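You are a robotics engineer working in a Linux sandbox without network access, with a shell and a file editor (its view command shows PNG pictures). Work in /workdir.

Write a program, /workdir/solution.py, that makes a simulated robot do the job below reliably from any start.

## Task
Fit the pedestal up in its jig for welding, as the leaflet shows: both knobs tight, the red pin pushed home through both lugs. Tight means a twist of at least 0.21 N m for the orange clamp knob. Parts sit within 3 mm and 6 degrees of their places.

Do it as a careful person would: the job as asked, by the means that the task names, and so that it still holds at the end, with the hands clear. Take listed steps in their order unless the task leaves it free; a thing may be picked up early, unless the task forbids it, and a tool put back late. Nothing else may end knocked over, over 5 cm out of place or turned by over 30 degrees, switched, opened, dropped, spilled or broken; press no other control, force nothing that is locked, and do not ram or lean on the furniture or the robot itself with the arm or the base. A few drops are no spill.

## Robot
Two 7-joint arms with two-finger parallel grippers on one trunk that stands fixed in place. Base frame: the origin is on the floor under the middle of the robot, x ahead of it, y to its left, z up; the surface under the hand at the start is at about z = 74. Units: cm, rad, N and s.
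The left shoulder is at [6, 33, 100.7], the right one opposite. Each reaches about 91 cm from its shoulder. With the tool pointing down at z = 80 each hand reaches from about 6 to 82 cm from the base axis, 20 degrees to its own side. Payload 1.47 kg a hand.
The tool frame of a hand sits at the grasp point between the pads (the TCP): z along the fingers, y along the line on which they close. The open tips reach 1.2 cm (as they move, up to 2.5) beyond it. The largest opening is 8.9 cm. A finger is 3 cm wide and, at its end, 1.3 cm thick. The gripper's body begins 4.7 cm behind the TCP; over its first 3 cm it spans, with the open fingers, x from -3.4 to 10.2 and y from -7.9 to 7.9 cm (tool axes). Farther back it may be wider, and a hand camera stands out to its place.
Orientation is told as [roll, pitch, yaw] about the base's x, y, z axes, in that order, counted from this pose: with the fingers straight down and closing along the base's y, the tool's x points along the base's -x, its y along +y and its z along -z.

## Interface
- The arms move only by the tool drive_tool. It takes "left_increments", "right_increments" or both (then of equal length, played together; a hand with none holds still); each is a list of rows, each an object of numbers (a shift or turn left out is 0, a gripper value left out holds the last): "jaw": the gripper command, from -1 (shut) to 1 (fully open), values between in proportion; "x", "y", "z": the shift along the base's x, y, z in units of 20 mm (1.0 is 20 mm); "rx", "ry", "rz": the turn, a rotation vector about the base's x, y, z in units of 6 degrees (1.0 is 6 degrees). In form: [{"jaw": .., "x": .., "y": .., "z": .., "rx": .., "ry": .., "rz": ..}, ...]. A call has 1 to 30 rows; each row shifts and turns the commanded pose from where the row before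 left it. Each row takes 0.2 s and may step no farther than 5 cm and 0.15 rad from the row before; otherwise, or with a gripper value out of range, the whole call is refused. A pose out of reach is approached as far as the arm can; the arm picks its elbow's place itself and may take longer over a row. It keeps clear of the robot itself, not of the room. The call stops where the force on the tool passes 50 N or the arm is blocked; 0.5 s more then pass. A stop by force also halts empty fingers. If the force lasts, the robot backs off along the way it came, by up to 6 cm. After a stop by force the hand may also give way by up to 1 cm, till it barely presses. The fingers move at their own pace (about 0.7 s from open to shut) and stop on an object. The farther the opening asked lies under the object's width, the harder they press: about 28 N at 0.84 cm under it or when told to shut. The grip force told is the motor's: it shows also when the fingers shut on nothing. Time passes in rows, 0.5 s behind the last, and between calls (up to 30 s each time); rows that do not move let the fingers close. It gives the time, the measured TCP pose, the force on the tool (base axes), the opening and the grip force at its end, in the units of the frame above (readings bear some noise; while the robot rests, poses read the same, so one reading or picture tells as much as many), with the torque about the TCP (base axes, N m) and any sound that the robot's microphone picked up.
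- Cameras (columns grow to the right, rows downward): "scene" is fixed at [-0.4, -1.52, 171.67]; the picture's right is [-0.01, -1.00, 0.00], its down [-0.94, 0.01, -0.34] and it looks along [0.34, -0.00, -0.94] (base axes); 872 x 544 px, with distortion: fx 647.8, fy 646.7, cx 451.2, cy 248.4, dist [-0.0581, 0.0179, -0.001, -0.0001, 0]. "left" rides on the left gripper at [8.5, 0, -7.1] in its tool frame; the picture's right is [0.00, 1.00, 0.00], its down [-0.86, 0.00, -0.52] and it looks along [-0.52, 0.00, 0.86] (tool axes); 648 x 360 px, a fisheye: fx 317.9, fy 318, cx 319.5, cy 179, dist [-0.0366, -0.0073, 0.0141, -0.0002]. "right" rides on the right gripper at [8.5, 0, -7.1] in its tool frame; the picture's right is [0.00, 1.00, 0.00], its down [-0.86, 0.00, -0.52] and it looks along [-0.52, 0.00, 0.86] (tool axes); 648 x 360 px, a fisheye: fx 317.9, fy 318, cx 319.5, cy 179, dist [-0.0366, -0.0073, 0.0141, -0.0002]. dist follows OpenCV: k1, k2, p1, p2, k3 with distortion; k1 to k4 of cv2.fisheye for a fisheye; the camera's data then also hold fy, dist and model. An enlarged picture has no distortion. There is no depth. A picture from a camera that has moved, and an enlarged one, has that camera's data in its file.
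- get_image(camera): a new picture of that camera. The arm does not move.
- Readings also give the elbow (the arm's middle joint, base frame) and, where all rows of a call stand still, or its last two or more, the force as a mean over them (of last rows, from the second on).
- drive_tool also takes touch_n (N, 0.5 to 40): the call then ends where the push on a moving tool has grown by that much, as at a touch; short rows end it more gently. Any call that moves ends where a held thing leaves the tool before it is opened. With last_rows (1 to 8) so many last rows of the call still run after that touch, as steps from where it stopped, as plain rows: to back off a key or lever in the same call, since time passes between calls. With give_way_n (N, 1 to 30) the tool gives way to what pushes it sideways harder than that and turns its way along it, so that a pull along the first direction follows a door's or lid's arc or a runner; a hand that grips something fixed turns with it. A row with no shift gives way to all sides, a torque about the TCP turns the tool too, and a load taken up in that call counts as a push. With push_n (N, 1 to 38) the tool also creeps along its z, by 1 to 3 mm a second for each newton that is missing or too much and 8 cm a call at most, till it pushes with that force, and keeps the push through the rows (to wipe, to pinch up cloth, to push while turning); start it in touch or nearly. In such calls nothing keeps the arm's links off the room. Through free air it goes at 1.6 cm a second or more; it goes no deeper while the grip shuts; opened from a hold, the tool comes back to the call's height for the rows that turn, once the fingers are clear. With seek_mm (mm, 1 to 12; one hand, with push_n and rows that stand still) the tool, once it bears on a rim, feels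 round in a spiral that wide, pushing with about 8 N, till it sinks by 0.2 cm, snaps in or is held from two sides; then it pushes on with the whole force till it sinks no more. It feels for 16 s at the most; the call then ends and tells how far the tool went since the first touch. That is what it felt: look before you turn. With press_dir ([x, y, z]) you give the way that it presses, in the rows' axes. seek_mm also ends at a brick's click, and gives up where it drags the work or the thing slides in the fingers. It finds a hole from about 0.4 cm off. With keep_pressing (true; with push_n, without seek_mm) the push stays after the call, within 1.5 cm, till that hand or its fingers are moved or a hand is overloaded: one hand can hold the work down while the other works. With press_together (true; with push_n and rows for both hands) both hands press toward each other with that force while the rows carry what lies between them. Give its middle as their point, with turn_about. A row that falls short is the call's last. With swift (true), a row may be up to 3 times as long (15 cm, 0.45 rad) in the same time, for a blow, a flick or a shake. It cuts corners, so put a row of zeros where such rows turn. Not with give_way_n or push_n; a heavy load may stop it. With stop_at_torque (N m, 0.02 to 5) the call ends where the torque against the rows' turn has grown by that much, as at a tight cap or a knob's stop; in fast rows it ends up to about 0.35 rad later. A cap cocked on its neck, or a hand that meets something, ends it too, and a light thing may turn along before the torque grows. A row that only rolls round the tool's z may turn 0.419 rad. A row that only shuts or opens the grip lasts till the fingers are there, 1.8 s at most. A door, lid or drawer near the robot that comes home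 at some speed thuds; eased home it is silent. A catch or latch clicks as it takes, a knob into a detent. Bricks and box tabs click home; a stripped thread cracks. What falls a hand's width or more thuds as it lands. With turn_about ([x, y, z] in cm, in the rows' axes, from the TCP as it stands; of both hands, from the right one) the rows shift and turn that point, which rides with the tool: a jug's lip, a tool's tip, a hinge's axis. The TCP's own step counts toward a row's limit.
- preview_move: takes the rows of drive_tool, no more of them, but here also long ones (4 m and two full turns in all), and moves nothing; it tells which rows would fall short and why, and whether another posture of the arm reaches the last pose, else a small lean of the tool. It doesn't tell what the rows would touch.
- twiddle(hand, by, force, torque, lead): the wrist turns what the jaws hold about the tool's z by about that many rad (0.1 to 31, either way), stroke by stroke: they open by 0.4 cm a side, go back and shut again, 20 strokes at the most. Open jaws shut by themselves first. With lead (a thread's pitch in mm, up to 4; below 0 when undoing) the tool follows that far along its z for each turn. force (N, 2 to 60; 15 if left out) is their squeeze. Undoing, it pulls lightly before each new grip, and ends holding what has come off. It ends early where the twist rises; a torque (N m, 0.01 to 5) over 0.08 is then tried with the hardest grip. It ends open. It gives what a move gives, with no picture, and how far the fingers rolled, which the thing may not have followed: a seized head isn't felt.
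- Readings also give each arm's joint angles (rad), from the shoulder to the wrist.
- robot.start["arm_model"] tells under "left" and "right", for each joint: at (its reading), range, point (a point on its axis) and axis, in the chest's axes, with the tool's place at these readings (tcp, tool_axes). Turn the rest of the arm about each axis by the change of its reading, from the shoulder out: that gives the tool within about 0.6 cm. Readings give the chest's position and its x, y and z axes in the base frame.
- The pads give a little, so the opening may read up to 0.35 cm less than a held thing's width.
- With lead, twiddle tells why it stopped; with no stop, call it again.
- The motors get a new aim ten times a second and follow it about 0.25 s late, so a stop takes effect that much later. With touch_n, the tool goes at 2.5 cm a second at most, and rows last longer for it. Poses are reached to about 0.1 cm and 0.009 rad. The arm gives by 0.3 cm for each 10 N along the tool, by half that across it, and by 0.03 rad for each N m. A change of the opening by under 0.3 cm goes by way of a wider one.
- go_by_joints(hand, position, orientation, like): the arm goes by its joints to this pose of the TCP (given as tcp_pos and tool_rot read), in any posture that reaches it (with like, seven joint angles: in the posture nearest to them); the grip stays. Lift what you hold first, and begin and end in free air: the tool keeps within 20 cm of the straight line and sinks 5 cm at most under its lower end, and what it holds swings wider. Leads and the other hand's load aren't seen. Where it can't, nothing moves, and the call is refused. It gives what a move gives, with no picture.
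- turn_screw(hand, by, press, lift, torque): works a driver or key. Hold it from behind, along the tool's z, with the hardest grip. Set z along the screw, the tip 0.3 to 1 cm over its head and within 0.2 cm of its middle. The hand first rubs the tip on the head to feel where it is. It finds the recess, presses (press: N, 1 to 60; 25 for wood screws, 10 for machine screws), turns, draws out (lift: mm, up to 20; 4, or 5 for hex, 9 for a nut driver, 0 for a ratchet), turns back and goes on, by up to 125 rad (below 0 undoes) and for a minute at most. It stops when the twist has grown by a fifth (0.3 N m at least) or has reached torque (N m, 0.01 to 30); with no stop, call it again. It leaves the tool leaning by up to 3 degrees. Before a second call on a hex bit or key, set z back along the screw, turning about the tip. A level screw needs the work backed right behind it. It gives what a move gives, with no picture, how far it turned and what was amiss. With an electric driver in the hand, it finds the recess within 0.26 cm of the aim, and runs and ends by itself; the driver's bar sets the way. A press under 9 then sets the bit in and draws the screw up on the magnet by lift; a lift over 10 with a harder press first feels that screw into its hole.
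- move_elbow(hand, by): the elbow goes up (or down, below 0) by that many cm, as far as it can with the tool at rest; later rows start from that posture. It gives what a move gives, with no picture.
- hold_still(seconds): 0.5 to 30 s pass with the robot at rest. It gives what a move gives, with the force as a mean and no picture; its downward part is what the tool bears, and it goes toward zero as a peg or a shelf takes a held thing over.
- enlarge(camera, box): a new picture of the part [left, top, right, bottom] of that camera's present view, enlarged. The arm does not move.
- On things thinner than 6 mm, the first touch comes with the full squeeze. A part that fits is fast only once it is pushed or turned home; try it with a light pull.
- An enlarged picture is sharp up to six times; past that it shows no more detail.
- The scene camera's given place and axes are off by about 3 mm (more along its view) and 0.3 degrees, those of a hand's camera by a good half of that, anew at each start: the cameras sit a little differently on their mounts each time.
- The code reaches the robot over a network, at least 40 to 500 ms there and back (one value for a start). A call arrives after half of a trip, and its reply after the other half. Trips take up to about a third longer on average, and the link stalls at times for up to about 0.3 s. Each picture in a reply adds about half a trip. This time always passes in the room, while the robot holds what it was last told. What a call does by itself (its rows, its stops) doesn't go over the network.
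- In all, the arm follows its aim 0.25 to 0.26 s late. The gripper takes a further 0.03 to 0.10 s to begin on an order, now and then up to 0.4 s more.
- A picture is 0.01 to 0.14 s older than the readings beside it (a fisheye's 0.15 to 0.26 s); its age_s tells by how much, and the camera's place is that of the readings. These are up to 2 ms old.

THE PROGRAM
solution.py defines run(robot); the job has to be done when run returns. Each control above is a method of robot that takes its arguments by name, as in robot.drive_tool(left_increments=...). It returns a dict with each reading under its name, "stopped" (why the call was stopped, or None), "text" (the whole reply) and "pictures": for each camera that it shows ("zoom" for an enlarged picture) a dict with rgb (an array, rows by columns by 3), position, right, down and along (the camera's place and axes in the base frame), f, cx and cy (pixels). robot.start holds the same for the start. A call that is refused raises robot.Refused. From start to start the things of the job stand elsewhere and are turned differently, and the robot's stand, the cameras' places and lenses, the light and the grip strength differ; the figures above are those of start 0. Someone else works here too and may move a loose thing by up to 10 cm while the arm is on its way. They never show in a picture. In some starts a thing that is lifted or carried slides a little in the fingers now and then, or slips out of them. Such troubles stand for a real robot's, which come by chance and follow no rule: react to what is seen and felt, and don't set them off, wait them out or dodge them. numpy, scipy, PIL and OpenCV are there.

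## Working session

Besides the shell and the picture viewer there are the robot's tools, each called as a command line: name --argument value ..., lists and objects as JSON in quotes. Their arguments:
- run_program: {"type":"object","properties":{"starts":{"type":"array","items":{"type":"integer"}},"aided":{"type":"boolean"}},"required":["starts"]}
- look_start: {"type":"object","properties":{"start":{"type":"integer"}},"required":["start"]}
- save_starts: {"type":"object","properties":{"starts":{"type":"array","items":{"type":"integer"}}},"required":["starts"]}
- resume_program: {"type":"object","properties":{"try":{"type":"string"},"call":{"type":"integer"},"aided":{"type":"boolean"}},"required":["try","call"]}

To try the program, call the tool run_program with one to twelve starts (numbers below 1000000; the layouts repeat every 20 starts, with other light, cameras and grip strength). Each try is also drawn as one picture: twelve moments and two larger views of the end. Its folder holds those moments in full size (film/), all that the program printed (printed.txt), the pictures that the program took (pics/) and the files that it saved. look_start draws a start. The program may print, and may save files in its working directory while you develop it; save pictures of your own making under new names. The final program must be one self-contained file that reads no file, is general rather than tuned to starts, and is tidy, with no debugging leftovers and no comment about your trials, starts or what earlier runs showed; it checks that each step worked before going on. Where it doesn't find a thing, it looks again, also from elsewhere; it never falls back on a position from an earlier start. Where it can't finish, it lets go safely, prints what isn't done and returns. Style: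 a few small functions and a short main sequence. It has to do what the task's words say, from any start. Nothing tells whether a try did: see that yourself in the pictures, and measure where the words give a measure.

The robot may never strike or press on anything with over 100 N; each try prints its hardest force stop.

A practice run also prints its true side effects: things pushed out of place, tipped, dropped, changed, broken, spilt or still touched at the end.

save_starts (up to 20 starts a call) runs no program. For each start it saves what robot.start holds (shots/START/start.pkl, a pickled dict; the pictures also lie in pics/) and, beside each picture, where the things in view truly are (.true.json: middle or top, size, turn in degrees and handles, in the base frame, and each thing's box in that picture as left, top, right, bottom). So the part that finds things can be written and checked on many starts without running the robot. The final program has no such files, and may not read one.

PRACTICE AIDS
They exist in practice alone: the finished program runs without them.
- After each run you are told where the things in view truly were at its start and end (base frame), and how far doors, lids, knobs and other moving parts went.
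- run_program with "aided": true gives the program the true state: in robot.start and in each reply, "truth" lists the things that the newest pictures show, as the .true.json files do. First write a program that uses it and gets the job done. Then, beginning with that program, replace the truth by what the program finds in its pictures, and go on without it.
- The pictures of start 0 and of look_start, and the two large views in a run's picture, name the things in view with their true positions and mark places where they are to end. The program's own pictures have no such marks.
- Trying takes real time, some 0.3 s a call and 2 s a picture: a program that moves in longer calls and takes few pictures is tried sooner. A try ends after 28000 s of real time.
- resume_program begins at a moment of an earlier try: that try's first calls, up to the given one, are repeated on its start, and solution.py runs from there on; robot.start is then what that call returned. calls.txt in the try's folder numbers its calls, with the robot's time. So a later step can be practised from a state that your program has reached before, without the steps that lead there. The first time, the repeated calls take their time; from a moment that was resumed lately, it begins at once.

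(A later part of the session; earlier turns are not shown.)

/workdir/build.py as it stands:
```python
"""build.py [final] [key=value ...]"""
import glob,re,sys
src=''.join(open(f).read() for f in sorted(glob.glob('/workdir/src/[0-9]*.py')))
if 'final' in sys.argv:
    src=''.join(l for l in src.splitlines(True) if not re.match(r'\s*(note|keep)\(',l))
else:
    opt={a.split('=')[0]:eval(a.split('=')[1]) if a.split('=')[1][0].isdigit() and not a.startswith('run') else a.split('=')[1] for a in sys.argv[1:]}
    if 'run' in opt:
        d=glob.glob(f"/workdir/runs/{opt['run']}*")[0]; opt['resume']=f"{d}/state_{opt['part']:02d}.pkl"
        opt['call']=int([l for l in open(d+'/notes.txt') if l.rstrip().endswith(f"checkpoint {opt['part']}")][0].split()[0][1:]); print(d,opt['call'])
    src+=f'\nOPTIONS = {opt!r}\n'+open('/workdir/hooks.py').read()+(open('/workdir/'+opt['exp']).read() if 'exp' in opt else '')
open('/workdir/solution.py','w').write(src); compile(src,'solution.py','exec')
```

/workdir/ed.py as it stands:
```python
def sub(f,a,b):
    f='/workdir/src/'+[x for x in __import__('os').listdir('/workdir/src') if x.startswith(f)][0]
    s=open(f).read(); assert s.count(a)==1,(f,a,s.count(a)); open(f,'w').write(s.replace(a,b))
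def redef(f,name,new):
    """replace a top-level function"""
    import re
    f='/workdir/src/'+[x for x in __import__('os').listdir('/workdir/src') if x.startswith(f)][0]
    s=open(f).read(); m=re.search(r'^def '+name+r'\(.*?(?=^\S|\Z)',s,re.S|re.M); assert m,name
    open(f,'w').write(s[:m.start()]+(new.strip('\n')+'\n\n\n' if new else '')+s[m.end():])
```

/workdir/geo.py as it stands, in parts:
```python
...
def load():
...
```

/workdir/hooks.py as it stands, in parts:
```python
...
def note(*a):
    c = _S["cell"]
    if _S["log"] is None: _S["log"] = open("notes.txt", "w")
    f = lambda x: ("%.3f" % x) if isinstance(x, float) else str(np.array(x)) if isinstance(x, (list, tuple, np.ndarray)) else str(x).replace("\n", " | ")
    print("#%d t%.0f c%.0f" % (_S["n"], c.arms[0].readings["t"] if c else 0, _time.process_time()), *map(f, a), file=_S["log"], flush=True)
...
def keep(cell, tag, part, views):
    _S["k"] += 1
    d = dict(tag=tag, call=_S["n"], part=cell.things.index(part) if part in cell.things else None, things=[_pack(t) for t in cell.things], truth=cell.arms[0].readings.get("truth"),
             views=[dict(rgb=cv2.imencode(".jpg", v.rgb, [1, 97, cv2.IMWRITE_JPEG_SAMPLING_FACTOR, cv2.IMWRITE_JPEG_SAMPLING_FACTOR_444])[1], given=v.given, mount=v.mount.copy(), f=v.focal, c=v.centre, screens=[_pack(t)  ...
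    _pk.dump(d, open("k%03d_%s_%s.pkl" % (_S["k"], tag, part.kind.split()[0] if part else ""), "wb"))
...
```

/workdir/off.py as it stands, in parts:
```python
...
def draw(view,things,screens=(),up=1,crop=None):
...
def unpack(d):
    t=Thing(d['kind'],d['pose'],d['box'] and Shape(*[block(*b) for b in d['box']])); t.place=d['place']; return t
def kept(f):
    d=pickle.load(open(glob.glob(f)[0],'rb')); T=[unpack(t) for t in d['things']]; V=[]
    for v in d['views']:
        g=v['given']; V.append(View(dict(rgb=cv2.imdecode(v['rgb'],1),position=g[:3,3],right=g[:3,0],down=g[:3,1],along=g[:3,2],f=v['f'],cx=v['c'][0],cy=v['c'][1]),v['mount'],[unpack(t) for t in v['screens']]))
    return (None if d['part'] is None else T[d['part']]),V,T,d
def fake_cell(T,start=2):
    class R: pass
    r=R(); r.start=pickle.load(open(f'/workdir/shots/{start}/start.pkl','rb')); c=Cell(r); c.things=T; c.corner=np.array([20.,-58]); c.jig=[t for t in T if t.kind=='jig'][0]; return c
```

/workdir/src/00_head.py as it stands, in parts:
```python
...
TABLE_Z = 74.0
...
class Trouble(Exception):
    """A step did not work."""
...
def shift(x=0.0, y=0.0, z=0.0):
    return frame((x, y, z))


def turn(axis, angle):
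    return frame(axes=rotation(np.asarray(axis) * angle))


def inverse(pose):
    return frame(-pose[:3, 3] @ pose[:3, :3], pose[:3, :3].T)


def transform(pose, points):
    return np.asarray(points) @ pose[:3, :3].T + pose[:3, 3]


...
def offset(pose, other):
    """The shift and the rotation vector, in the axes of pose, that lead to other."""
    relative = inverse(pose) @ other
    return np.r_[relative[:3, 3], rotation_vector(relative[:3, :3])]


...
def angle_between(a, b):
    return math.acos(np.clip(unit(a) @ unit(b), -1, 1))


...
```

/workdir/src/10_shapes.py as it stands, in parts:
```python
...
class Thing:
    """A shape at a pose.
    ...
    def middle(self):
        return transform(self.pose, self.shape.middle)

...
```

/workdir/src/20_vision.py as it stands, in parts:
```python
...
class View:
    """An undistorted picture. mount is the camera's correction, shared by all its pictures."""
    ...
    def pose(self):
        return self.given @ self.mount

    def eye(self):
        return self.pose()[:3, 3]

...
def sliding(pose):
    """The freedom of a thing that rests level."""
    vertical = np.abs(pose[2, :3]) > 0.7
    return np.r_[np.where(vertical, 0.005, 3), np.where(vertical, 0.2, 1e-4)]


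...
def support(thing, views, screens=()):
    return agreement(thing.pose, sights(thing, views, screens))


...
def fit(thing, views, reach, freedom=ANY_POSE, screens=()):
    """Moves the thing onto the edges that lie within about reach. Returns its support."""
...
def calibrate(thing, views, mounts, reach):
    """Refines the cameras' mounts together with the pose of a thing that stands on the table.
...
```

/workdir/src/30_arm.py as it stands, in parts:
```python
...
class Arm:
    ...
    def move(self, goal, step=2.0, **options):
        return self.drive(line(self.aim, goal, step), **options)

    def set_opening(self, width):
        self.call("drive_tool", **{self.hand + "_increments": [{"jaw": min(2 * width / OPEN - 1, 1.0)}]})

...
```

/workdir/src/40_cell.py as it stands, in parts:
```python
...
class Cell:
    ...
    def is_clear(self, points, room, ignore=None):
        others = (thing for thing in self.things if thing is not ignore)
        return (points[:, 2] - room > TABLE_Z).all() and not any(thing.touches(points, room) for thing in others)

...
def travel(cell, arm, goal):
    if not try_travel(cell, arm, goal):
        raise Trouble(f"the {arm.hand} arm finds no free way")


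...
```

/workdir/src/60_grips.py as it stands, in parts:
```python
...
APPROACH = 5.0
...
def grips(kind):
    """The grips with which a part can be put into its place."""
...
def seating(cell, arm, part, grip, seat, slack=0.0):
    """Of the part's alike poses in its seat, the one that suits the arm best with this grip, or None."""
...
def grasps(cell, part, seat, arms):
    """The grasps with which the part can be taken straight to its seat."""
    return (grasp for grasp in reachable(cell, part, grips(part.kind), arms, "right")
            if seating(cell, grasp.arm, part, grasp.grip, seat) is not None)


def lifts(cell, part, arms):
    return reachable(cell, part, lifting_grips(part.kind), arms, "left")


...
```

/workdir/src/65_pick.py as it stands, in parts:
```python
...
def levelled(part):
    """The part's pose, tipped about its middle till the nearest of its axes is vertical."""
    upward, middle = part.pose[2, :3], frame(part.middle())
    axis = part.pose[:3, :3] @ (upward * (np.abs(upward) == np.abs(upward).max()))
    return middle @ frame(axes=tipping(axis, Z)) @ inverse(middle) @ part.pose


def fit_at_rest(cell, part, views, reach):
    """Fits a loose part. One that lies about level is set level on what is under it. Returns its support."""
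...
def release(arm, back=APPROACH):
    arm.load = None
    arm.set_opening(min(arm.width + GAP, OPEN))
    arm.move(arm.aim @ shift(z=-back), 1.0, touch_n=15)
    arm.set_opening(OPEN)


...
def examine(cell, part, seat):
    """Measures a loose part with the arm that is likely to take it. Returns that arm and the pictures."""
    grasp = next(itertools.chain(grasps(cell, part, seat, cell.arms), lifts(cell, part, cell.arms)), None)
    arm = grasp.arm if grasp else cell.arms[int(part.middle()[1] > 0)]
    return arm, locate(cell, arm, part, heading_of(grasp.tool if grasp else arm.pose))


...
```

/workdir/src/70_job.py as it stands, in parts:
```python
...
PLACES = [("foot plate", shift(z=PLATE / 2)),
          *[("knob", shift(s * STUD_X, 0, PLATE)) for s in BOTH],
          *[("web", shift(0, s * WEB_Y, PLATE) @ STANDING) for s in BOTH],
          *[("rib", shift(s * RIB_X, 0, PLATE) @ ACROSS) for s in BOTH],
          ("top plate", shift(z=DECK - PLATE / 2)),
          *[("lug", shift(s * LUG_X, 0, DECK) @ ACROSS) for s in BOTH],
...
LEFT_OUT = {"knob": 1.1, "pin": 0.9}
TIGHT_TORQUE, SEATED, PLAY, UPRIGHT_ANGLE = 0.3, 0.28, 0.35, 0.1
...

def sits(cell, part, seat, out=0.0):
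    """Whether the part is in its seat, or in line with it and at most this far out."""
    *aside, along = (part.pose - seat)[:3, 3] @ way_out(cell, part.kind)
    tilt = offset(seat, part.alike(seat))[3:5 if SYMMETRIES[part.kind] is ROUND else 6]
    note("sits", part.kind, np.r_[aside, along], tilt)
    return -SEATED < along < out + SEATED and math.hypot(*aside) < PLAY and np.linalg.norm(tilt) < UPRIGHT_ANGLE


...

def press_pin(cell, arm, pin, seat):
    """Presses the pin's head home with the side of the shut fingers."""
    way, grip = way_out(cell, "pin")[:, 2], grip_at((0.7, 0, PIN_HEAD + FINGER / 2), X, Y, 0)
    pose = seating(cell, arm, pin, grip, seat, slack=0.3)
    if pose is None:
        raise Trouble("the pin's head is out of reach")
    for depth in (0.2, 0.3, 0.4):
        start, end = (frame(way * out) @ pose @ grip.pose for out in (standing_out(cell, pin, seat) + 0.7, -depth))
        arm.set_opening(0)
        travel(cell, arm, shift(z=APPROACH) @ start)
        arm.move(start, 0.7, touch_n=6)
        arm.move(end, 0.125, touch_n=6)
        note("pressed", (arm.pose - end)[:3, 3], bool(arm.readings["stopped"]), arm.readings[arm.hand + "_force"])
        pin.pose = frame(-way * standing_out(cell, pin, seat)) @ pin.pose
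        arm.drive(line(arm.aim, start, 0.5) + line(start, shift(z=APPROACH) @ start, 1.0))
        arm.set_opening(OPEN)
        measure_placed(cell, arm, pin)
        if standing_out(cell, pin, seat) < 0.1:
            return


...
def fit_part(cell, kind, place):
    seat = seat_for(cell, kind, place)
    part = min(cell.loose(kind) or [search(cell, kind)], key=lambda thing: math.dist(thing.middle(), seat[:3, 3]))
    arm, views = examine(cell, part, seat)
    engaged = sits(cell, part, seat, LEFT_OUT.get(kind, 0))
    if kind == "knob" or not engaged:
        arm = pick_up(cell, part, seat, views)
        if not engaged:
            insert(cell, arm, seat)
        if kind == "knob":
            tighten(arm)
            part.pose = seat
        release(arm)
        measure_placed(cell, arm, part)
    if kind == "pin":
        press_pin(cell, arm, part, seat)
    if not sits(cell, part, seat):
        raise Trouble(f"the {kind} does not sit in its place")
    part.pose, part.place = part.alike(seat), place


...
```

```bash
cd /workdir && ls runs/036_start128/state_*.pkl | tr '\n' ' '; cat > t46.py <<'E'
from off import *
import json
D='runs/044_start308/pics/'
start=pickle.load(open('shots/308/start.pkl','rb'))
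mounts=[np.eye(4),np.eye(4)]
def view(n,k):
    p=json.load(open(D+f'{n:03d}_zoom.json')); p['rgb']=cv2.imread(D+f'{n:03d}_zoom.png')[...,::-1].copy(); return View(p,mounts[k])
for i in range(14):
    st=pickle.load(open(f'runs/036_start128/state_{i:02d}.pkl','rb'))
    if sum(d['place'] is not None for d in st['things'])==4: break
T=[unpack(d) for d in st['things']]; jig=[t for t in T if t.kind=='jig'][0]
ns=[28,32,36,39,43,48,54,57,61,64]
V=[view(n,int(i>=5)) for i,n in enumerate(ns)]
print([v.eye().round(0) for v in V])
fit(jig,V,.4,sliding(jig.pose),[jig])
for r in (.5,.2): calibrate(jig,V,mounts,r)
print(jig.pose[:3,3],support(jig,V,[jig]),[offset(np.eye(4),m) for m in mounts])
for t in T: print(t.kind,t.middle(),t.place is not None)
web=[t for t in T if t.kind=='web' and t.place is None][0]
web.pose=jig.pose@PLACES[4][1]; print(web.middle())
pickle.dump(dict(things=[dict(d,pose=t.pose) for d,t in zip(st['things'],T)],mounts=mounts,start=start,index=5,corner=st['corner']),open('my/st308.pkl','wb'))
cell=fake_cell(T); p0=web.pose.copy(); ims=[]
for ns,ks in (((256,258),(0,1)),((263,265),(0,1)),((283,286),(1,1)),((283,286),(0,0)),((283,286,289,292),(1,1,1,1)),((283,286,289,292),(0,0,0,0))):
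    V=[view(n,k) for n,k in zip(ns,ks)]; web.pose=p0.copy()
    s=fit(web,V,.6,screens=T); print(ns,ks,round(s,2),offset(p0,web.pose),end=' ')
    if len(ims)<6: ims+=[draw(v,[web],T,1,1.2) for v in V]
    web.pose=p0.copy(); print(round(fit_at_rest(cell,web,V,.6),2),offset(p0,web.pose))
contact(ims,3,400)
E
python3 t46.py; cat sheet.py
```

```text
runs/036_start128/state_00.pkl runs/036_start128/state_01.pkl runs/036_start128/state_02.pkl runs/036_start128/state_03.pkl runs/036_start128/state_04.pkl runs/036_start128/state_05.pkl runs/036_start128/state_06.pkl runs/036_start128/state_07.pkl runs/036_start128/state_08.pkl runs/036_start128/state_09.pkl runs/036_start128/state_10.pkl [array([ 23., -27.,  99.]), array([37., -8., 94.]), array([ 45., -10., 113.]), array([41.,  4., 92.]), array([ 32.,   4., 103.]), array([17., 17., 99.]), array([37.,  3., 94.]), array([ 45.,   5., 113.]), array([42., -9., 93.]), array([ 32.,  -9., 103.])]
[36.932 -2.936 76.36 ] 0.7732839947473079 [array([ 0.044, -0.001, -0.017,  0.001, -0.001,  0.001]), array([ 0.132, -0.005,  0.313, -0.001,  0.   , -0.004])]
wall [ 50. -73. 100.] False
jig [36.932 -2.936 76.31 ] False
leaflet [72.406 -3.672 87.25 ] False
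clutter [56.5 42.5 76.6] False
rack [52.521  1.221 74.85 ] False
web [38.44  -3.1   79.464] True
web [52.505 17.871 77.45 ] False
rib [52.525 -3.629 76.9  ] False
rib [52.53  -8.629 76.9  ] False
lug [ 52.536 -14.129  76.773] False
lug [ 52.54  -19.129  76.773] False
tray [36.529 21.411 74.7  ] False
foot plate [37.056 -3.023 76.689] True
top plate [44.903 24.122 75.255] False
knob [37.041  5.031 78.631] True
knob [ 37.021 -11.072  78.59 ] True
pin [ 40.465 -27.039  76.522] False
pin rest [ 40.459 -25.765  75.2  ] False
[35.531 -2.939 79.46 ]
(256, 258) (0, 1) 0.3 [-1.109 -1.426 -1.917  0.27  -0.006  0.082] 0.3 [-1.109 -1.426 -1.917  0.27  -0.006  0.082]
import pickle,sys,numpy as np
from PIL import Image
def sheet(ims,cols,w,out='/workdir/my/m.png'):
    m=Image.new('RGB',(w*cols,w*((len(ims)+cols-1)//cols)))
    for k,a in enumerate(ims):
        i=Image.fromarray(a); i=i.resize((w,int(w*i.height/i.width)),Image.LANCZOS); m.paste(i,((k%cols)*w,(k//cols)*w))
    m.save(out)Traceback (most recent call last):
  File "/workdir/t46.py", line 24, in <module>
    V=[view(n,k) for n,k in zip(ns,ks)]; web.pose=p0.copy()
       ~~~~^^^^^
  File "/workdir/t46.py", line 7, in view
    p=json.load(open(D+f'{n:03d}_zoom.json')); p['rgb']=cv2.imread(D+f'{n:03d}_zoom.png')[...,::-1].copy(); return View(p,mounts[k])
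                ~~~~^^^^^^^^^^^^^^^^^^^^^^^^
FileNotFoundError: [Errno 2] No such file or directory: 'runs/044_start308/pics/263_zoom.json'
```

```bash
cd /workdir && python3 - <<'E'
import glob,json
for f in sorted(glob.glob('runs/044_start308/pics/*_zoom.json')):
    n=int(f.split('/')[-1][:3])
    if 225<=n<=340: print(n,[round(x) for x in json.load(open(f))['position']],end='; ')
E
echo; sed -n '249,266p' runs/044_start308/calls.txt | tr '\n' ';'
```

```text
227 [52, 15, 92]; 235 [17, 18, 102]; 237 [39, 6, 94]; 241 [17, 18, 102]; 243 [39, 5, 91]; 248 [17, 18, 102]; 250 [39, 5, 89]; 256 [17, 18, 102]; 258 [39, 6, 94]; 262 [63, 8, 99]; 265 [39, 25, 99]; 268 [52, 27, 92]; 278 [17, 18, 102]; 280 [36, 5, 94]; 284 [17, 18, 102]; 286 [36, 6, 91]; 292 [17, 18, 102]; 294 [36, 5, 89]; 299 [17, 18, 102]; 301 [36, 5, 94]; 305 [20, -17, 100]; 308 [48, -16, 105]; 311 [20, 12, 100]; 315 [48, 10, 105]; 320 [43, -16, 101]; 323 [43, 10, 101]; 326 [24, 5, 101]; 330 [51, -3, 102]; 334 [48, 8, 106]; 337 [25, 9, 106]; 340 [27, -17, 106]; 
249 853.8 s hold_still;250 854.1 s enlarge;251 856.3 s drive_tool;252 857.5 s drive_tool;253 859.5 s drive_tool;254 871.2 s drive_tool;255 872.5 s hold_still;256 872.8 s enlarge;257 874.3 s hold_still;258 874.6 s enlarge;259 877.2 s drive_tool;260 880.0 s drive_tool;261 881.6 s drive_tool;262 883.0 s hold_still;263 883.3 s enlarge;264 884.8 s hold_still;265 885.1 s enlarge;266 892.0 s go_by_joints;
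```

```bash
cd /workdir && python3 - <<'E'
s=open('t46.py').read()
a=s.index("for ns,ks in"); b=s.index("\n",a)
s=s[:a]+"for ns,ks in (((292,294),(1,0)),((299,301),(1,0)),((320,323),(0,0)),((320,323),(1,1)),((320,323,326,330),(0,0,0,0)),((320,323,326,330),(1,1,1,1))):"+s[b:]
s=s.replace("for t in T: print(t.kind,t.middle(),t.place is not None)\n","").replace("print([v.eye().round(0) for v in V])\n","")
open('t46.py','w').write(s)
E
python3 t46.py
```

```text
[36.932 -2.936 76.36 ] 0.7732839947473079 [array([ 0.044, -0.001, -0.017,  0.001, -0.001,  0.001]), array([ 0.132, -0.005,  0.313, -0.001,  0.   , -0.004])]
[35.531 -2.939 79.46 ]
(292, 294) (1, 0) 0.79 [-0.059  0.057  0.169  0.035  0.007 -0.01 ] 0.68 [-0.049  0.065  0.319  0.     0.002  0.   ]
(299, 301) (1, 0) 0.81 [0.025 0.081 0.078 0.147 0.002 0.005] 0.51 [ 0.391  0.604  0.301  0.    -0.001  0.   ]
(320, 323) (0, 0) 0.75 [-0.108  0.269  0.073  0.149  0.001  0.003] 0.43 [0.038 0.591 1.071 0.    0.008 0.   ]
(320, 323) (1, 1) 0.54 [-0.58  -0.063  0.056  0.143  0.024  0.021] 0.54 [-0.58  -0.063  0.056  0.143  0.024  0.021]
(320, 323, 326, 330) (0, 0, 0, 0) 0.71 [-0.045  0.088  0.035  0.151 -0.002  0.   ] 0.37 [-0.038  0.589  0.492  0.    -0.01   0.   ]
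(320, 323, 326, 330) (1, 1, 1, 1) 0.52 [ 0.042 -0.069  0.239  0.155  0.012  0.008] 0.52 [ 0.042 -0.069  0.239  0.155  0.012  0.008]
```

View /workdir/my/m.png

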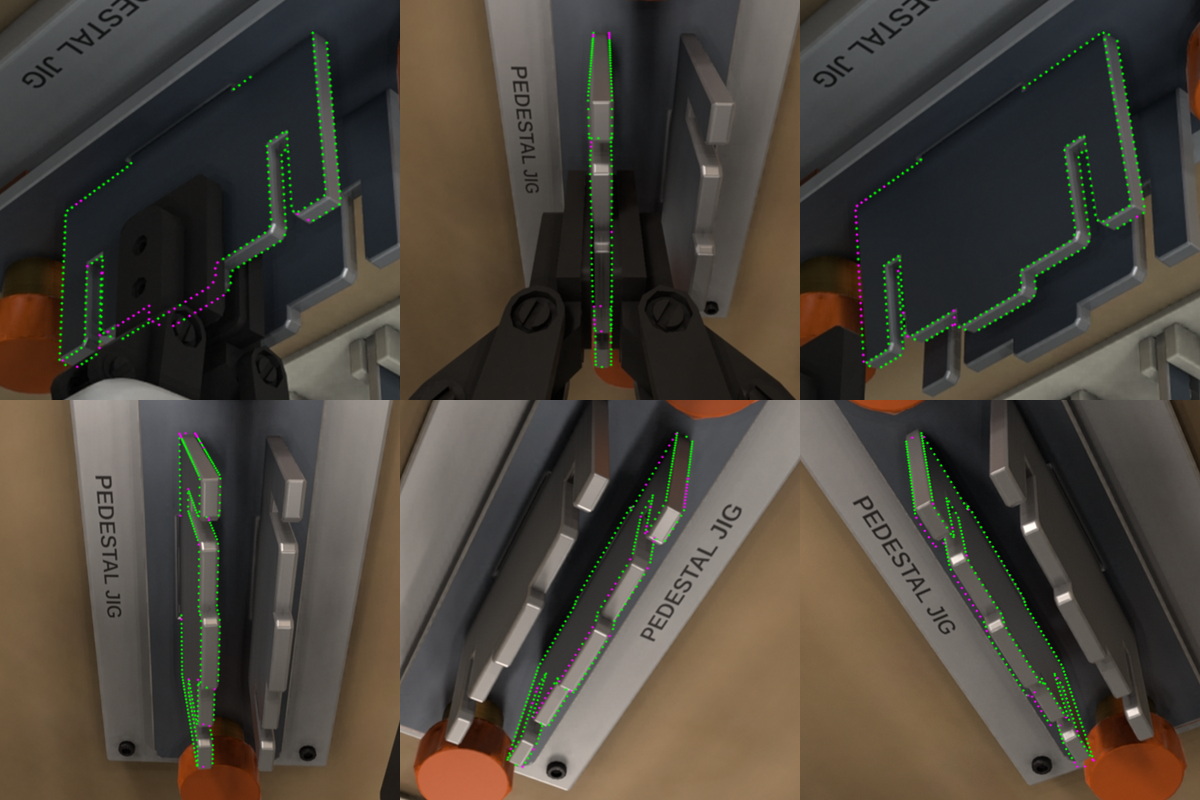

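```bash
cd /workdir && cat > t47.py <<'E'
from off import *
import sys
fs=sorted(glob.glob('runs/042_*/k*_loc_*.pkl')+glob.glob('runs/042_*/k*_pick_*.pkl'))[int(sys.argv[1])::2]
rows=[]
for f in fs:
    part,V,T,d=kept(f)
    if part is None: continue
    cell=fake_cell(T); p0=part.pose.copy(); reach=.6 if '_loc_' in f else .15
    s=fit(part,V,reach,screens=T); pf=part.pose.copy(); tilt=angle_between(pf[:3,np.abs(pf[2,:3]).argmax()]*np.sign(pf[2,np.abs(pf[2,:3]).argmax()]),Z)
    part.pose=p0; l=fit_at_rest(cell,part,V,reach)
    print(f.split('/')[1][9:],f.split('/')[2][:-4],part.kind.split()[0],round(s,2),round(l,2),round(s-l,2),round(tilt,3),round(np.linalg.norm(transform(pf,part.shape.middle)-part.middle()),2),flush=True)
E
(timeout 200 python3 t47.py 0 > my/a0.txt & timeout 200 python3 t47.py 1 > my/a1.txt; wait); cat my/a0.txt my/a1.txt | wc -l; cat my/a0.txt my/a1.txt | sort -k6,6nr | head -24
```

```text
73
137 k052_loc_lug lug 0.87 0.55 0.31 0.005 0.16
136 k062_loc_lug lug 0.9 0.65 0.26 0.004 0.1
135 k054_loc_lug lug 0.9 0.65 0.24 0.004 0.1
136 k063_pick_lug lug 0.9 0.7 0.2 0.005 0.09
135 k055_pick_lug lug 0.88 0.69 0.19 0.005 0.09
137 k060_pick_lug lug 0.86 0.7 0.16 0.006 0.09
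137 k054_pick_lug lug 0.81 0.7 0.12 0.024 0.13
135 k060_loc_lug lug 0.89 0.78 0.11 0.007 0.05
135 k061_pick_lug lug 0.86 0.78 0.08 0.009 0.05
136 k026_loc_web web 0.77 0.7 0.07 0.003 0.07
136 k027_pick_web web 0.81 0.74 0.07 0.003 0.07
137 k011_pick_knob knob 0.75 0.69 0.07 0.051 0.08
137 k034_loc_rib rib 0.76 0.7 0.06 0.02 0.19
135 k005_loc_knob knob 0.77 0.72 0.05 0.05 0.03
135 k019_pick_knob knob 0.74 0.7 0.05 0.049 0.05
135 k048_loc_top top 0.85 0.8 0.05 0.017 0.05
136 k021_pick_knob knob 0.77 0.72 0.05 0.046 0.04
137 k010_loc_knob knob 0.74 0.68 0.05 0.053 0.06
135 k006_pick_knob knob 0.77 0.72 0.04 0.056 0.04
135 k013_pick_knob knob 0.74 0.7 0.04 0.058 0.03
135 k018_loc_knob knob 0.73 0.69 0.04 0.039 0.04
135 k043_pick_rib rib 0.75 0.71 0.04 0.014 0.12
136 k010_loc_knob knob 0.73 0.69 0.04 0.048 0.03
136 k020_loc_knob knob 0.77 0.72 0.04 0.043 0.03
```

```bash
cd /workdir && cat > /tmp/e.py <<'E'
from ed import *
redef('65','fit_at_rest','''def fit_at_rest(cell, part, views, reach):
    """Fits a loose part. One that does not clearly lean is set level on what is under it. Returns its support."""
    seen = fit(part, views, reach, screens=cell.things)
    level = Thing(part.kind, levelled(part))
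    points, lean = level.points(), np.linalg.norm(offset(part.pose, level.pose)[3:])
    sunk = next((rise for rise in np.arange(0.5, -0.6, -0.02) if not cell.is_clear(points + rise * Z, -0.12, part)), 1)
    if np.abs(points - part.points())[:, 2].max() < 0.17 and sunk < 0.5:
        level.pose = shift(z=sunk + 0.13) @ level.pose
        seen_level = fit(level, views, 0.15, sliding(level.pose), [thing for thing in cell.things if thing is not part])
        if seen_level > seen + lean - 0.2:
            part.pose = level.pose
            return seen_level
    part.pose = shift(z=max(TABLE_Z - part.points()[:, 2].min(), 0)) @ part.pose
    return seen
''')
E
grep -n "def points" -A4 src/10_shapes.py; grep -n "def outline" -A14 src/10_shapes.py; grep -n "def fit_at_rest" -A16 src/65_pick.py | grep -n "note\|keep"; PYTHONPATH=. python3 /tmp/e.py; grep -v -E '^\s*(note|keep)\(' src/60_grips.py
```

```text
202:    def points(self):
203-        return transform(self.pose, self.shape.edges[:, :3])
204-
205-    def alike(self, pose):
206-        """Of its poses that look the same, the nearest to the given one."""
218:    def outline(self, eye, screens=()):
219-        """The shape's edges that show from eye."""
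220-        edges = self.shape.facing(transform(inverse(self.pose), eye))
221-        for thing in {self, *screens}:
222-            edges = edges[~thing.hides(transform(self.pose, edges[:, :3]), eye)]
223-        return edges
224-
225-
# ---------------------------------------------------------------- choosing a grip

Grip = namedtuple("Grip", "pose width cost")
Grasp = namedtuple("Grasp", "arm grip tool")
GAP = 0.9
APPROACH = 5.0
# How far beyond a sheet's middle the fingertips may come when they take it by the edges, and at what cost.
EDGE_DEPTHS = ((-0.55, 0), (-0.37, 0.2), (-0.24, 0.4), (-0.12, 0.8), (-0.02, 1.4))


def grip_at(tips, approach, closing, width, cost=0.0, lean=0.0, roll=0.0):
    """The grip whose fingertips, shut, both reach as deep as tips; all in the part's frame."""
    axes = np.c_[np.cross(closing, approach), closing, approach]
    pose = frame(tips, axes) @ turn(Y, lean) @ turn(X, roll) @ shift(z=abs(roll) * width / 2 - tip_reach(width))
    return Grip(pose, width, cost + 3 * abs(lean) + 8 * abs(roll))


@functools.lru_cache(None)
def grips(kind):
    """The grips with which a part can be put into its place."""
    if kind in ("foot plate", "top plate"):
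        return [grip_at((x, 0, z), -Z, Y, 5.8, 0.3 * abs(x) + cost, lean, roll)
                for x in spread(1.0, 5 if kind == "foot plate" else 3) for lean in spread(0.1, 2)
                for roll in spread(0.07, 5) for z, cost in EDGE_DEPTHS]
    if kind == "knob":
        return [grip_at((0, 0, z), -Z, Y, 3.15, cost) for z, cost in ((1.0, 0), (1.7, 0.5), (2.2, 1))]
    if kind == "pin":
        return [grip_at((x, 0, z), X, Y, 2.35, z - x) for x in (1.1, 0.6) for z in (2.0, 2.4)]
    if kind == "rib":
        return [grip_at((0, 2.4, 0), -Y, X, 5.8)]
    if kind == "web":
        return [grip_at((x, 2.8, 0), -Y, Z, 0.5, abs(x)) for x in spread(3.4, 1)]
    return [grip_at((0, 1.6, 0), -Y, Z, 0.6)]


def hands_pass(first, second):
    """Whether two hands with these grips on one part can each open and draw back beside the other."""
    for still, moving in ((first, second), (second, first)):
        body, (_, points, room) = Thing("gripper", still.pose, gripper(still.width)[0]), gripper(moving.width + GAP)
        if any(body.touches(transform(moving.pose @ shift(z=-back), points), 0.1 - 0.6 * room) for back in (0, 2, 5)):
            return False
    return True


def all_round(kind, choices, count=None):
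    """The best of these grips, each in all its alike places on the part."""
    return (grip._replace(pose=symmetry @ grip.pose) for grip in sorted(choices, key=lambda grip: grip.cost)[:count]
            for symmetry in SYMMETRIES[kind][::3 if SYMMETRIES[kind] is ROUND else 1])


def takeovers(kind, held):
    """The grips with which the other hand can take over a part that is held with this one."""
    return (grip for grip in all_round(kind, grips(kind), 4) if hands_pass(held, grip))


def odd_grips(kind):
    """The grips for a part that has fallen or is hard to reach. A sheet is taken across its edges, or on its faces
    from anywhere round its rim."""
    if kind == "knob":
        ends = [grip_at((0, 0, z), way, Y, width, 0, lean) for z, way, width in ((1.3, Z, 2.0), (1.2, -Z, 3.15))
                for lean in spread(0.25, 2)]
        return ends + [grip_at((x, 0, z), X, s * Y, 2.0, 1 - x - z, lean) for x in (0.8, 0.5) for z in (-0.3, -0.7)
                       for s in BOTH for lean in spread(0.17, 2)]
    if kind == "pin":
        return [grip_at((0.65, 0, z), X, s * Y, 1.58, 0, lean)
                for z in (-1.9, -3.5) for s in BOTH for lean in spread(0.4, 2)]
    holds = {"web": [(0, 2.5, Y, 6.1), (3.7, 2.5, Y, 5.0), (-3.7, 2.5, Y, 5.0)],
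             "rib": [(0, 2.5, Y, 5.0), (0, 0.6, X, 5.8)],
             "lug": [(0, 0.35, X, 4.32), (0, 1.82, Y, 4.75)]}
    across = [grip_at((x, y, z), -Z, s * closing, width, cost + 0.1 * abs(x) + 2 * (width == 4.75), lean, roll)
              for x, y, closing, width in holds.get(kind, ()) for s in BOTH for lean in spread(0.1, 2)
              for roll in spread(0.1, 3) for z, cost in EDGE_DEPTHS]
    middle, size = SHAPES[kind].middle, SHAPES[kind].high - SHAPES[kind].low
    return across + [grip_at(middle - way * (min(size[:2] / 2 / (abs(way[:2]) + 1e-6)) - 1.8), way, Z, size[2], 0.5)
                     for way in (heading[:3, 0] for heading in ROUND[::2])]


@functools.lru_cache(None)
def lifting_grips(kind):
    """The odd grips, at a higher cost where they leave the other hand no room."""
    return [grip if any(takeovers(kind, grip._replace(pose=grip.pose @ shift(z=0.25))))
            else grip._replace(cost=grip.cost + 3) for grip in odd_grips(kind)]


def grip_is_clear(cell, part, tool, width, slack=0.0):
    """Whether the fingers can come in along their axis and shut."""
    opened = [(tool @ shift(z=-back), width + GAP) for back in (0, 1, 2.5, APPROACH)]
    return all(cell.hand_is_clear(pose, opening, part, slack=slack) for pose, opening in [(tool, width)] + opened)


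def seating(cell, arm, part, grip, seat, slack=0.0):
    """Of the part's alike poses in its seat, the one that suits the arm best with this grip, or None."""
    options = []
    for pose in (seat @ symmetry for symmetry in SYMMETRIES[part.kind]):
        tool = pose @ grip.pose
        joints = cell.posture(arm, tool) if tool[2, 2] < -0.85 else None
        if joints is not None:
            options.append((abs(joints[6]) + 40 * (1 + tool[2, 2]), pose))
    for _, pose in sorted(options, key=lambda option: option[0]):
        if grip_is_clear(cell, part, pose @ grip.pose, grip.width, slack):
            return pose
    return None


def reachable(cell, part, choices, arms, favoured):
    """The grasps of the part where it lies with any of these grips, the best first."""
    options = []
    for grip, symmetry, aside in itertools.product(choices, SYMMETRIES[part.kind], spread(0.27, 1)):
        tool = part.pose @ symmetry @ grip.pose @ shift(y=aside)
        for arm in arms if tool[2, 2] < -0.7 else ():
            awkward = 8 * (1 + tool[2, 2]) - 0.15 * tool[:3, 0] @ arm.aim[:3, 0] + 2 * (arm.hand != favoured)
            options.append((grip.cost + 3 * abs(aside) + awkward, Grasp(arm, grip, tool)))
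    for _, (arm, grip, tool) in sorted(options, key=lambda option: option[0]):
        if (grip_is_clear(cell, part, tool, grip.width)
                and all(cell.posture(arm, tool @ shift(z=-back)) is not None for back in (0, APPROACH))):
            yield Grasp(arm, grip, tool)


def grasps(cell, part, seat, arms):
    """The grasps with which the part can be taken straight to its seat."""
    return (grasp for grasp in reachable(cell, part, grips(part.kind), arms, "right")
            if seating(cell, grasp.arm, part, grasp.grip, seat) is not None)


def lifts(cell, part, arms):
    return reachable(cell, part, lifting_grips(part.kind), arms, "left")


def go_over(cell, choices, arms):
    """Brings a hand over the first of the grasps that it can get to, or gives None. Each arm gets its chance."""
    for some in [arms] + [[arm] for arm in cell.arms]:
        for grasp in itertools.islice(choices(some), 12):
            if try_travel(cell, grasp.arm, grasp.tool @ shift(z=-APPROACH)):
                return grasp
    return None
```

```bash
cd /workdir && cat >> t46.py <<'E'
V=[view(n,0) for n in (320,323)]; web.pose=p0.copy(); print(fit_at_rest(cell,web,V,.6),offset(p0,web.pose))
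cell.corner=st['corner']; seat=p0
import itertools
for tilt in (0.11,0.13,0.15,0.17,0.2,-0.15,-0.2):
    web.pose=p0@shift(0,0.04,0.02)@turn(X,tilt)
    g=list(itertools.islice(grasps(cell,web,seat,cell.arms),3)); l=list(itertools.islice(lifts(cell,web,cell.arms),3))
    print(tilt,[(x.arm.hand,x.grip.pose[:3,3].round(1),offset(web.pose@x.grip.pose,x.tool)[:3].round(2)) for x in g[:2]],'|',[(x.grip.width,x.grip.pose[:3,3].round(1)) for x in l[:2]])
E
python3 t46.py | tail -15
```

```text
[35.531 -2.939 79.46 ]
(292, 294) (1, 0) 0.79 [-0.059  0.057  0.169  0.035  0.007 -0.01 ] 0.68 [-0.049  0.065  0.319  0.     0.002  0.   ]
(299, 301) (1, 0) 0.81 [0.025 0.081 0.078 0.147 0.002 0.005] 0.81 [0.025 0.081 0.078 0.147 0.002 0.005]
(320, 323) (0, 0) 0.75 [-0.108  0.269  0.073  0.149  0.001  0.003] 0.75 [-0.108  0.269  0.073  0.149  0.001  0.003]
(320, 323) (1, 1) 0.54 [-0.58  -0.063  0.056  0.143  0.024  0.021] 0.54 [-0.58  -0.063  0.056  0.143  0.024  0.021]
(320, 323, 326, 330) (0, 0, 0, 0) 0.71 [-0.045  0.088  0.035  0.151 -0.002  0.   ] 0.71 [-0.045  0.088  0.035  0.151 -0.002  0.   ]
(320, 323, 326, 330) (1, 1, 1, 1) 0.52 [ 0.042 -0.069  0.239  0.155  0.012  0.008] 0.52 [ 0.042 -0.069  0.239  0.155  0.012  0.008]
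0.7533250149017762 [-0.108  0.269  0.073  0.149  0.001  0.003]
0.11 [('right', array([0. , 5.3, 0. ]), array([ 0.  , -0.27, -0.  ])), ('right', array([0. , 5.3, 0. ]), array([ 0.  , -0.27, -0.  ]))] | [(np.float64(0.5), array([0. , 6.2, 0. ])), (np.float64(0.5), array([0. , 6.2, 0. ]))]
0.13 [('right', array([-3.4,  5.3,  0. ]), array([ 0.  , -0.27, -0.  ])), ('right', array([3.4, 5.3, 0. ]), array([ 0.  , -0.27,  0.  ]))] | []
0.15 [] | []
0.17 [] | []
0.2 [] | []
-0.15 [('right', array([0. , 5.3, 0. ]), array([0., 0., 0.])), ('right', array([0. , 5.3, 0. ]), array([0., 0., 0.]))] | [(np.float64(0.5), array([0. , 6.2, 0. ])), (np.float64(0.5), array([0. , 6.2, 0. ]))]
-0.2 [('right', array([0. , 5.3, 0. ]), array([0., 0., 0.])), ('right', array([0. , 5.3, 0. ]), array([0., 0., 0.]))] | [(np.float64(0.5), array([0. , 6.2, 0. ])), (np.float64(0.5), array([0. , 6.2, 0. ]))]
```

```bash
cd /workdir && cat > /tmp/e.py <<'E'
from ed import *
sub('70','''def sits(cell, part, seat, out=0.0):
    """Whether the part is in its seat, or in line with it and at most this far out."""''','''def sits(cell, part, seat, out=0.0, lean=UPRIGHT_ANGLE):
    """Whether the part is in its seat, or in line with it and at most this far out."""''')
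sub('70','''and np.linalg.norm(tilt) < UPRIGHT_ANGLE''','''and np.linalg.norm(tilt) < lean''')
sub('70','''def press_pin(cell, arm, pin, seat):''','''def leans_in_slot(cell, part, seat):
    return part.kind in ("web", "lug") and sits(cell, part, seat, 0.2, 0.3) and not sits(cell, part, seat, 0.2)


def set_upright(cell, arm, part, seat):
    """Pinches a sheet that leans in its slot upright, with the fingers opened just enough to pass its top."""
    grip = grips(part.kind)[-1]
    pose = seating(cell, arm, part, grip, seat, slack=0.3)
    if pose is None:
        return
    tool = pose @ grip.pose
    travel(cell, arm, tool @ shift(z=-APPROACH))
    arm.set_opening(2 * np.abs(transform(inverse(seat), part.points())[:, 2]).max() + 0.1)
    arm.move(tool, 0.5, touch_n=5)
    note("uprighting", arm.width, offset(tool, arm.pose), arm.readings[arm.hand + "_force"])
    if offset(tool, arm.pose)[2] < -1:
        arm.move(tool @ shift(z=-APPROACH), 1.0)
        raise Trouble(f"the fingers met something beside the {part.kind}")
    arm.set_opening(0)
    release(arm)
    part.pose = seat


def press_pin(cell, arm, pin, seat):''')
sub('70','''    engaged = sits(cell, part, seat, LEFT_OUT.get(kind, 0))
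''','''    if leans_in_slot(cell, part, seat):
        set_upright(cell, arm, part, seat)
        arm, views = examine(cell, part, seat)
    engaged = sits(cell, part, seat, LEFT_OUT.get(kind, 0))
''')
E
PYTHONPATH=. python3 /tmp/e.py
python3 - <<'E'
s=open('/workdir/t46.py').read()
s=s.replace("pickle.dump(dict(things","""VI=[view(n,k) for n,k in ((305,0),(308,0),(311,1),(315,1))]; web.pose=web.pose@turn(X,.14)
for t in T:
    if t.place is not None: print(t.kind,fit(t,VI,.3,(.4,.4,.4,.05,.05,.05),T),t.middle())
web.pose=jig.pose@PLACES[4][1]
pickle.dump(dict(things""")
s=s[:s.index("cell=fake_cell")]
open('/workdir/t48.py','w').write(s)
E
python3 t48.py; python3 build.py resume=/workdir/my/st308.pkl call=265 until=7 tries=3
```

```text
[36.932 -2.936 76.36 ] 0.7732839947473079 [array([ 0.044, -0.001, -0.017,  0.001, -0.001,  0.001]), array([ 0.132, -0.005,  0.313, -0.001,  0.   , -0.004])]
[35.531 -2.939 79.46 ]
web 0.6861716873776312 [38.318 -2.95  79.455]
foot plate 0.7554847873616696 [36.957 -2.881 76.732]
knob 0.6750986852976841 [36.988  5.088 78.631]
knob 0.6765902809220705 [ 36.975 -10.944  78.603]
```

resume_program --try "044_start308" --call 265

```text
start 308: the program ran to its end; ended at 1067 s after 102 calls; force stops 0; side effects: none; picture: runs/046_start308/film.png
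truly, at the start (base frame, cm): long foot plate middle [25.3, 0.6, 74.3], turned 99.0 degrees; short top plate middle [44.8, 24.3, 75.3], turned -143.0 degrees; long web middle [52.5, 18.0, 77.5], turned -90.0 degrees; cross rib middle [52.5, -3.5, 76.9], turned -90.0 degrees; eye lug middle [52.5, -14.0, 76.8], turned -90.0 degrees; long web middle [52.5, 6.0, 77.5], turned -90.0 degrees; cross rib middle [52.5, -8.5, 76.9], turned -90.0 degrees; eye lug middle [52.5, -19.0, 76.8], turned -90.0 degrees; red gauge pin middle [40.4, -27.0, 76.4], turned 0.0 degrees; orange clamp knob middle [36.4, -38.4, 75.6], turned -111.0 degrees; orange clamp knob middle [29.8, -30.0, 75.6], turned 156.0 degrees; pedestal leaflet middle [71.9, -3.6, 87.3], turned -89.0 degrees
truly, at the end (base frame, cm): long foot plate middle [37.0, -3.0, 76.7], turned -90.0 degrees; short top plate middle [44.8, 24.3, 75.3], turned -143.0 degrees; long web middle [35.5, -3.0, 79.5], turned -90.0 degrees; cross rib middle [36.9, 0.5, 79.5], turned -90.0 degrees; eye lug middle [52.5, -14.0, 76.8], turned -90.0 degrees; long web middle [38.3, -3.0, 79.5], turned -90.0 degrees; cross rib middle [36.9, -6.4, 79.5], turned -90.0 degrees; eye lug middle [52.5, -19.0, 76.8], turned -90.0 degrees; red gauge pin middle [40.4, -27.0, 76.4], turned 0.0 degrees; orange clamp knob middle [37.0, 5.0, 78.6], turned 66.0 degrees; orange clamp knob middle [37.0, -11.0, 78.6], turned -75.0 degrees; yellow plug middle [43.7, 47.2, 74.8], turned 0.0 degrees; blue plug middle [39.3, 45.2, 74.8], turned 0.0 degrees; red plug middle [34.9, 45.8, 74.8], turned 0.0 degrees; white plug middle [30.5, 44.9, 74.8], turned 0.0 degrees; green plug middle [26.1, 47.8, 74.8], turned 0.0 degrees
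```

```bash
cd /workdir && python3 build.py final && grep -c "note(\|keep(\|__import__\|OPTIONS\|open(" solution.py; awk 'length>120' solution.py | wc -l; wc -l solution.py; python3 -m py_compile solution.py && echo ok; cat runs/046_start308/notes.txt | tail -60
```

```text
0
0
2025 solution.py
ok
#300 t952 c34 drive right [-0.036  0.    -0.001 -0.002  0.003 -0.002] None 
#301 t953 c34 drive right [-0.011  0.052  0.039  0.004 -0.001  0.003] None 
#302 t958 c34 drive right [ 0.02   0.015 -0.046  0.001 -0.     0.002] None 
#302 t958 c34 lowered [0.031 0.021 0.01 ] False [ 0.5  0.4 -0.4] [-0.01 -0.01  0.  ]
#306 t962 c35 in hand rib [ 0.01   0.082 -0.03  -0.014 -0.005 -0.003] 0.716
#306 t962 c35 sits rib [ 0.051 -0.042  0.092] [ 0.015 -0.009  0.007]
#308 t967 c35 drive right [ 0.017 -0.064  0.002  0.001 -0.     0.001] None 
#313 t971 c36 placed rib [36.922 -6.423 79.354] 0.801
#313 t971 c36 sits rib [-0.041  0.04  -0.153] [-0.001 -0.026  0.016]
#313 t971 c36 checkpoint 7
#315 t976 c36 drive right [ 0.014  0.004 -0.011  0.003 -0.002  0.003] None 
#315 t976 c36 travel right [57.416 -1.145 92.156] [ 0.576  0.592 -0.037  1.333  0.033  1.319  0.066] 92.200
#318 t981 c36 drive right [ 0.025  0.013 -0.025  0.    -0.001  0.   ] None 
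#318 t981 c36 travel right [47.639 -1.137 92.156] [ 0.595  0.195  0.098  1.946 -0.136  0.965 -1.904] 92.200
#320 t982 c38 located rib [52.463 -3.418 76.894] 0.766
#320 t982 c38 sits rib [ -3.916 -15.512  -2.625] [ 0.001  0.002 -0.007]
#321 t987 c38 drive right [ 0.038  0.037 -0.01   0.001 -0.003  0.001] None 
#321 t987 c38 travel right [52.463 -3.418 83.944] [ 0.597  0.419 -0.031  1.869  0.014  0.855 -1.007] 83.900
#323 t988 c41 over rib [52.466 -3.434 76.907] 0.831
#324 t993 c41 drive right [ 0.041  0.022  0.004  0.    -0.002  0.002] None 
#324 t993 c41 travel right [52.466 -3.434 83.957] [ 0.597  0.419 -0.031  1.871  0.014  0.855 -1.009] 84.000
#324 t993 c41 grasp right 0.000 [-0.   -0.   -1.57]
#326 t997 c41 drive right [-0.095  0.015 -0.048  0.001 -0.002  0.002] None 
#326 t997 c41 down [-0.146  0.023  0.027  0.002 -0.003  0.003]
#327 t998 c41 shut 5.820 [-0.136  0.023 -0.003 -0.    -0.003 -0.006]
#328 t1000 c41 drive right [ 0.042 -0.048  0.06  -0.    -0.001 -0.004] None 
#329 t1002 c41 drive right [ 0.018  0.005  0.    -0.001  0.001 -0.   ] None 
#329 t1002 c41 travel right [36.972  0.322 90.77 ] [ 0.73   0.024  0.093  2.19   0.002  0.929 -0.745] 90.800
#333 t1006 c43 in hand rib [ 0.031  0.005  0.061 -0.014 -0.014 -0.014] 0.790
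#334 t1008 c43 drive right [-0.026  0.084 -0.017  0.001  0.     0.001] None 
#334 t1008 c43 travel right [36.881  0.32  87.763] [ 0.724  0.059  0.096  2.248 -0.002  0.82  -0.756] 87.800
#338 t1012 c44 in hand rib [ 0.006  0.005 -0.021  0.006 -0.001  0.003] 0.750
#339 t1015 c44 drive right [ 0.022 -0.064 -0.046  0.002  0.001  0.002] None 
#340 t1016 c44 drive right [-0.025  0.013  0.051  0.002  0.002  0.002] None 
#341 t1021 c44 drive right [ 0.01  -0.004 -0.032  0.     0.    -0.   ] None 
#341 t1021 c44 lowered [-0.007  0.009  0.001] False [ 0.9 -1.1  1.6] [-0.05  0.1   0.  ]
#345 t1024 c45 in hand rib [-0.041  0.15   0.034 -0.047  0.006  0.002] 0.760
#345 t1024 c45 sits rib [-0.016  0.042  0.152] [ 0.044  0.005 -0.001]
#347 t1030 c45 drive right [-0.043 -0.041  0.076 -0.     0.001 -0.   ] None 
#352 t1034 c46 placed rib [36.92   0.457 79.504] 0.751
#352 t1034 c46 sits rib [-0.06   0.008 -0.013] [ 0.023 -0.019 -0.013]
#353 t1040 c46 drive right [ 0.003  0.02  -0.005  0.001 -0.002 -0.001] None 
#353 t1040 c46 travel right [ 27.675 -10.719  96.424] [ 0.016 -1.124  0.698  2.794  0.803  1.087  2.623] 96.400
#356 t1044 c46 drive right [ 0.009  0.007  0.036 -0.002 -0.002 -0.003] None 
#356 t1044 c46 travel right [42.084 -8.717 98.917] [ 0.478 -0.113  0.061  2.101  0.117  1.178  1.332] 98.900
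#359 t1048 c46 drive left [-0.018  0.007  0.01   0.001  0.003  0.002] None 
#359 t1048 c46 travel left [27.619  4.882 96.454] [ 0.953 -0.648  0.     2.73  -0.126  0.728 -2.812] 96.500
#362 t1053 c47 drive right [-0.026  0.026  0.006 -0.     0.001  0.002] None 
#362 t1053 c47 travel right [ 42. -34. 114.] [-0.03  -0.368  0.     1.911  0.     1.599 -0.026] 114.000
#363 t1058 c47 drive left [ 0.004  0.028 -0.006  0.001  0.001  0.001] None 
#363 t1058 c47 travel left [42.113  2.894 98.962] [ 0.548 -0.005  0.101  1.981  0.108  1.176  1.447] 99.000
#365 t1060 c48 inspected rib 0.706
#365 t1060 c48 sits rib [ 0.038  0.043 -0.128] [-0.002  0.014 -0.009]
#365 t1060 c49 inspected rib 0.687
#365 t1060 c50 sits rib [-0.008  0.051 -0.114] [ 0.012  0.001 -0.001]
#366 t1064 c50 drive right [-0.026  0.     0.039 -0.     0.001  0.001] None 
#366 t1064 c50 travel right [ 42. -34. 114.] [-0.028 -0.37   0.     1.913  0.     1.597 -0.026] 114.000
#367 t1067 c50 drive left [-0.032 -0.02  -0.006  0.003  0.001  0.   ] None 
#367 t1067 c50 travel left [ 42.  50. 114.] [-0.374 -0.246 -0.056  1.801 -0.016  1.583 -0.428] 114.000
#367 t1067 c50 END
```

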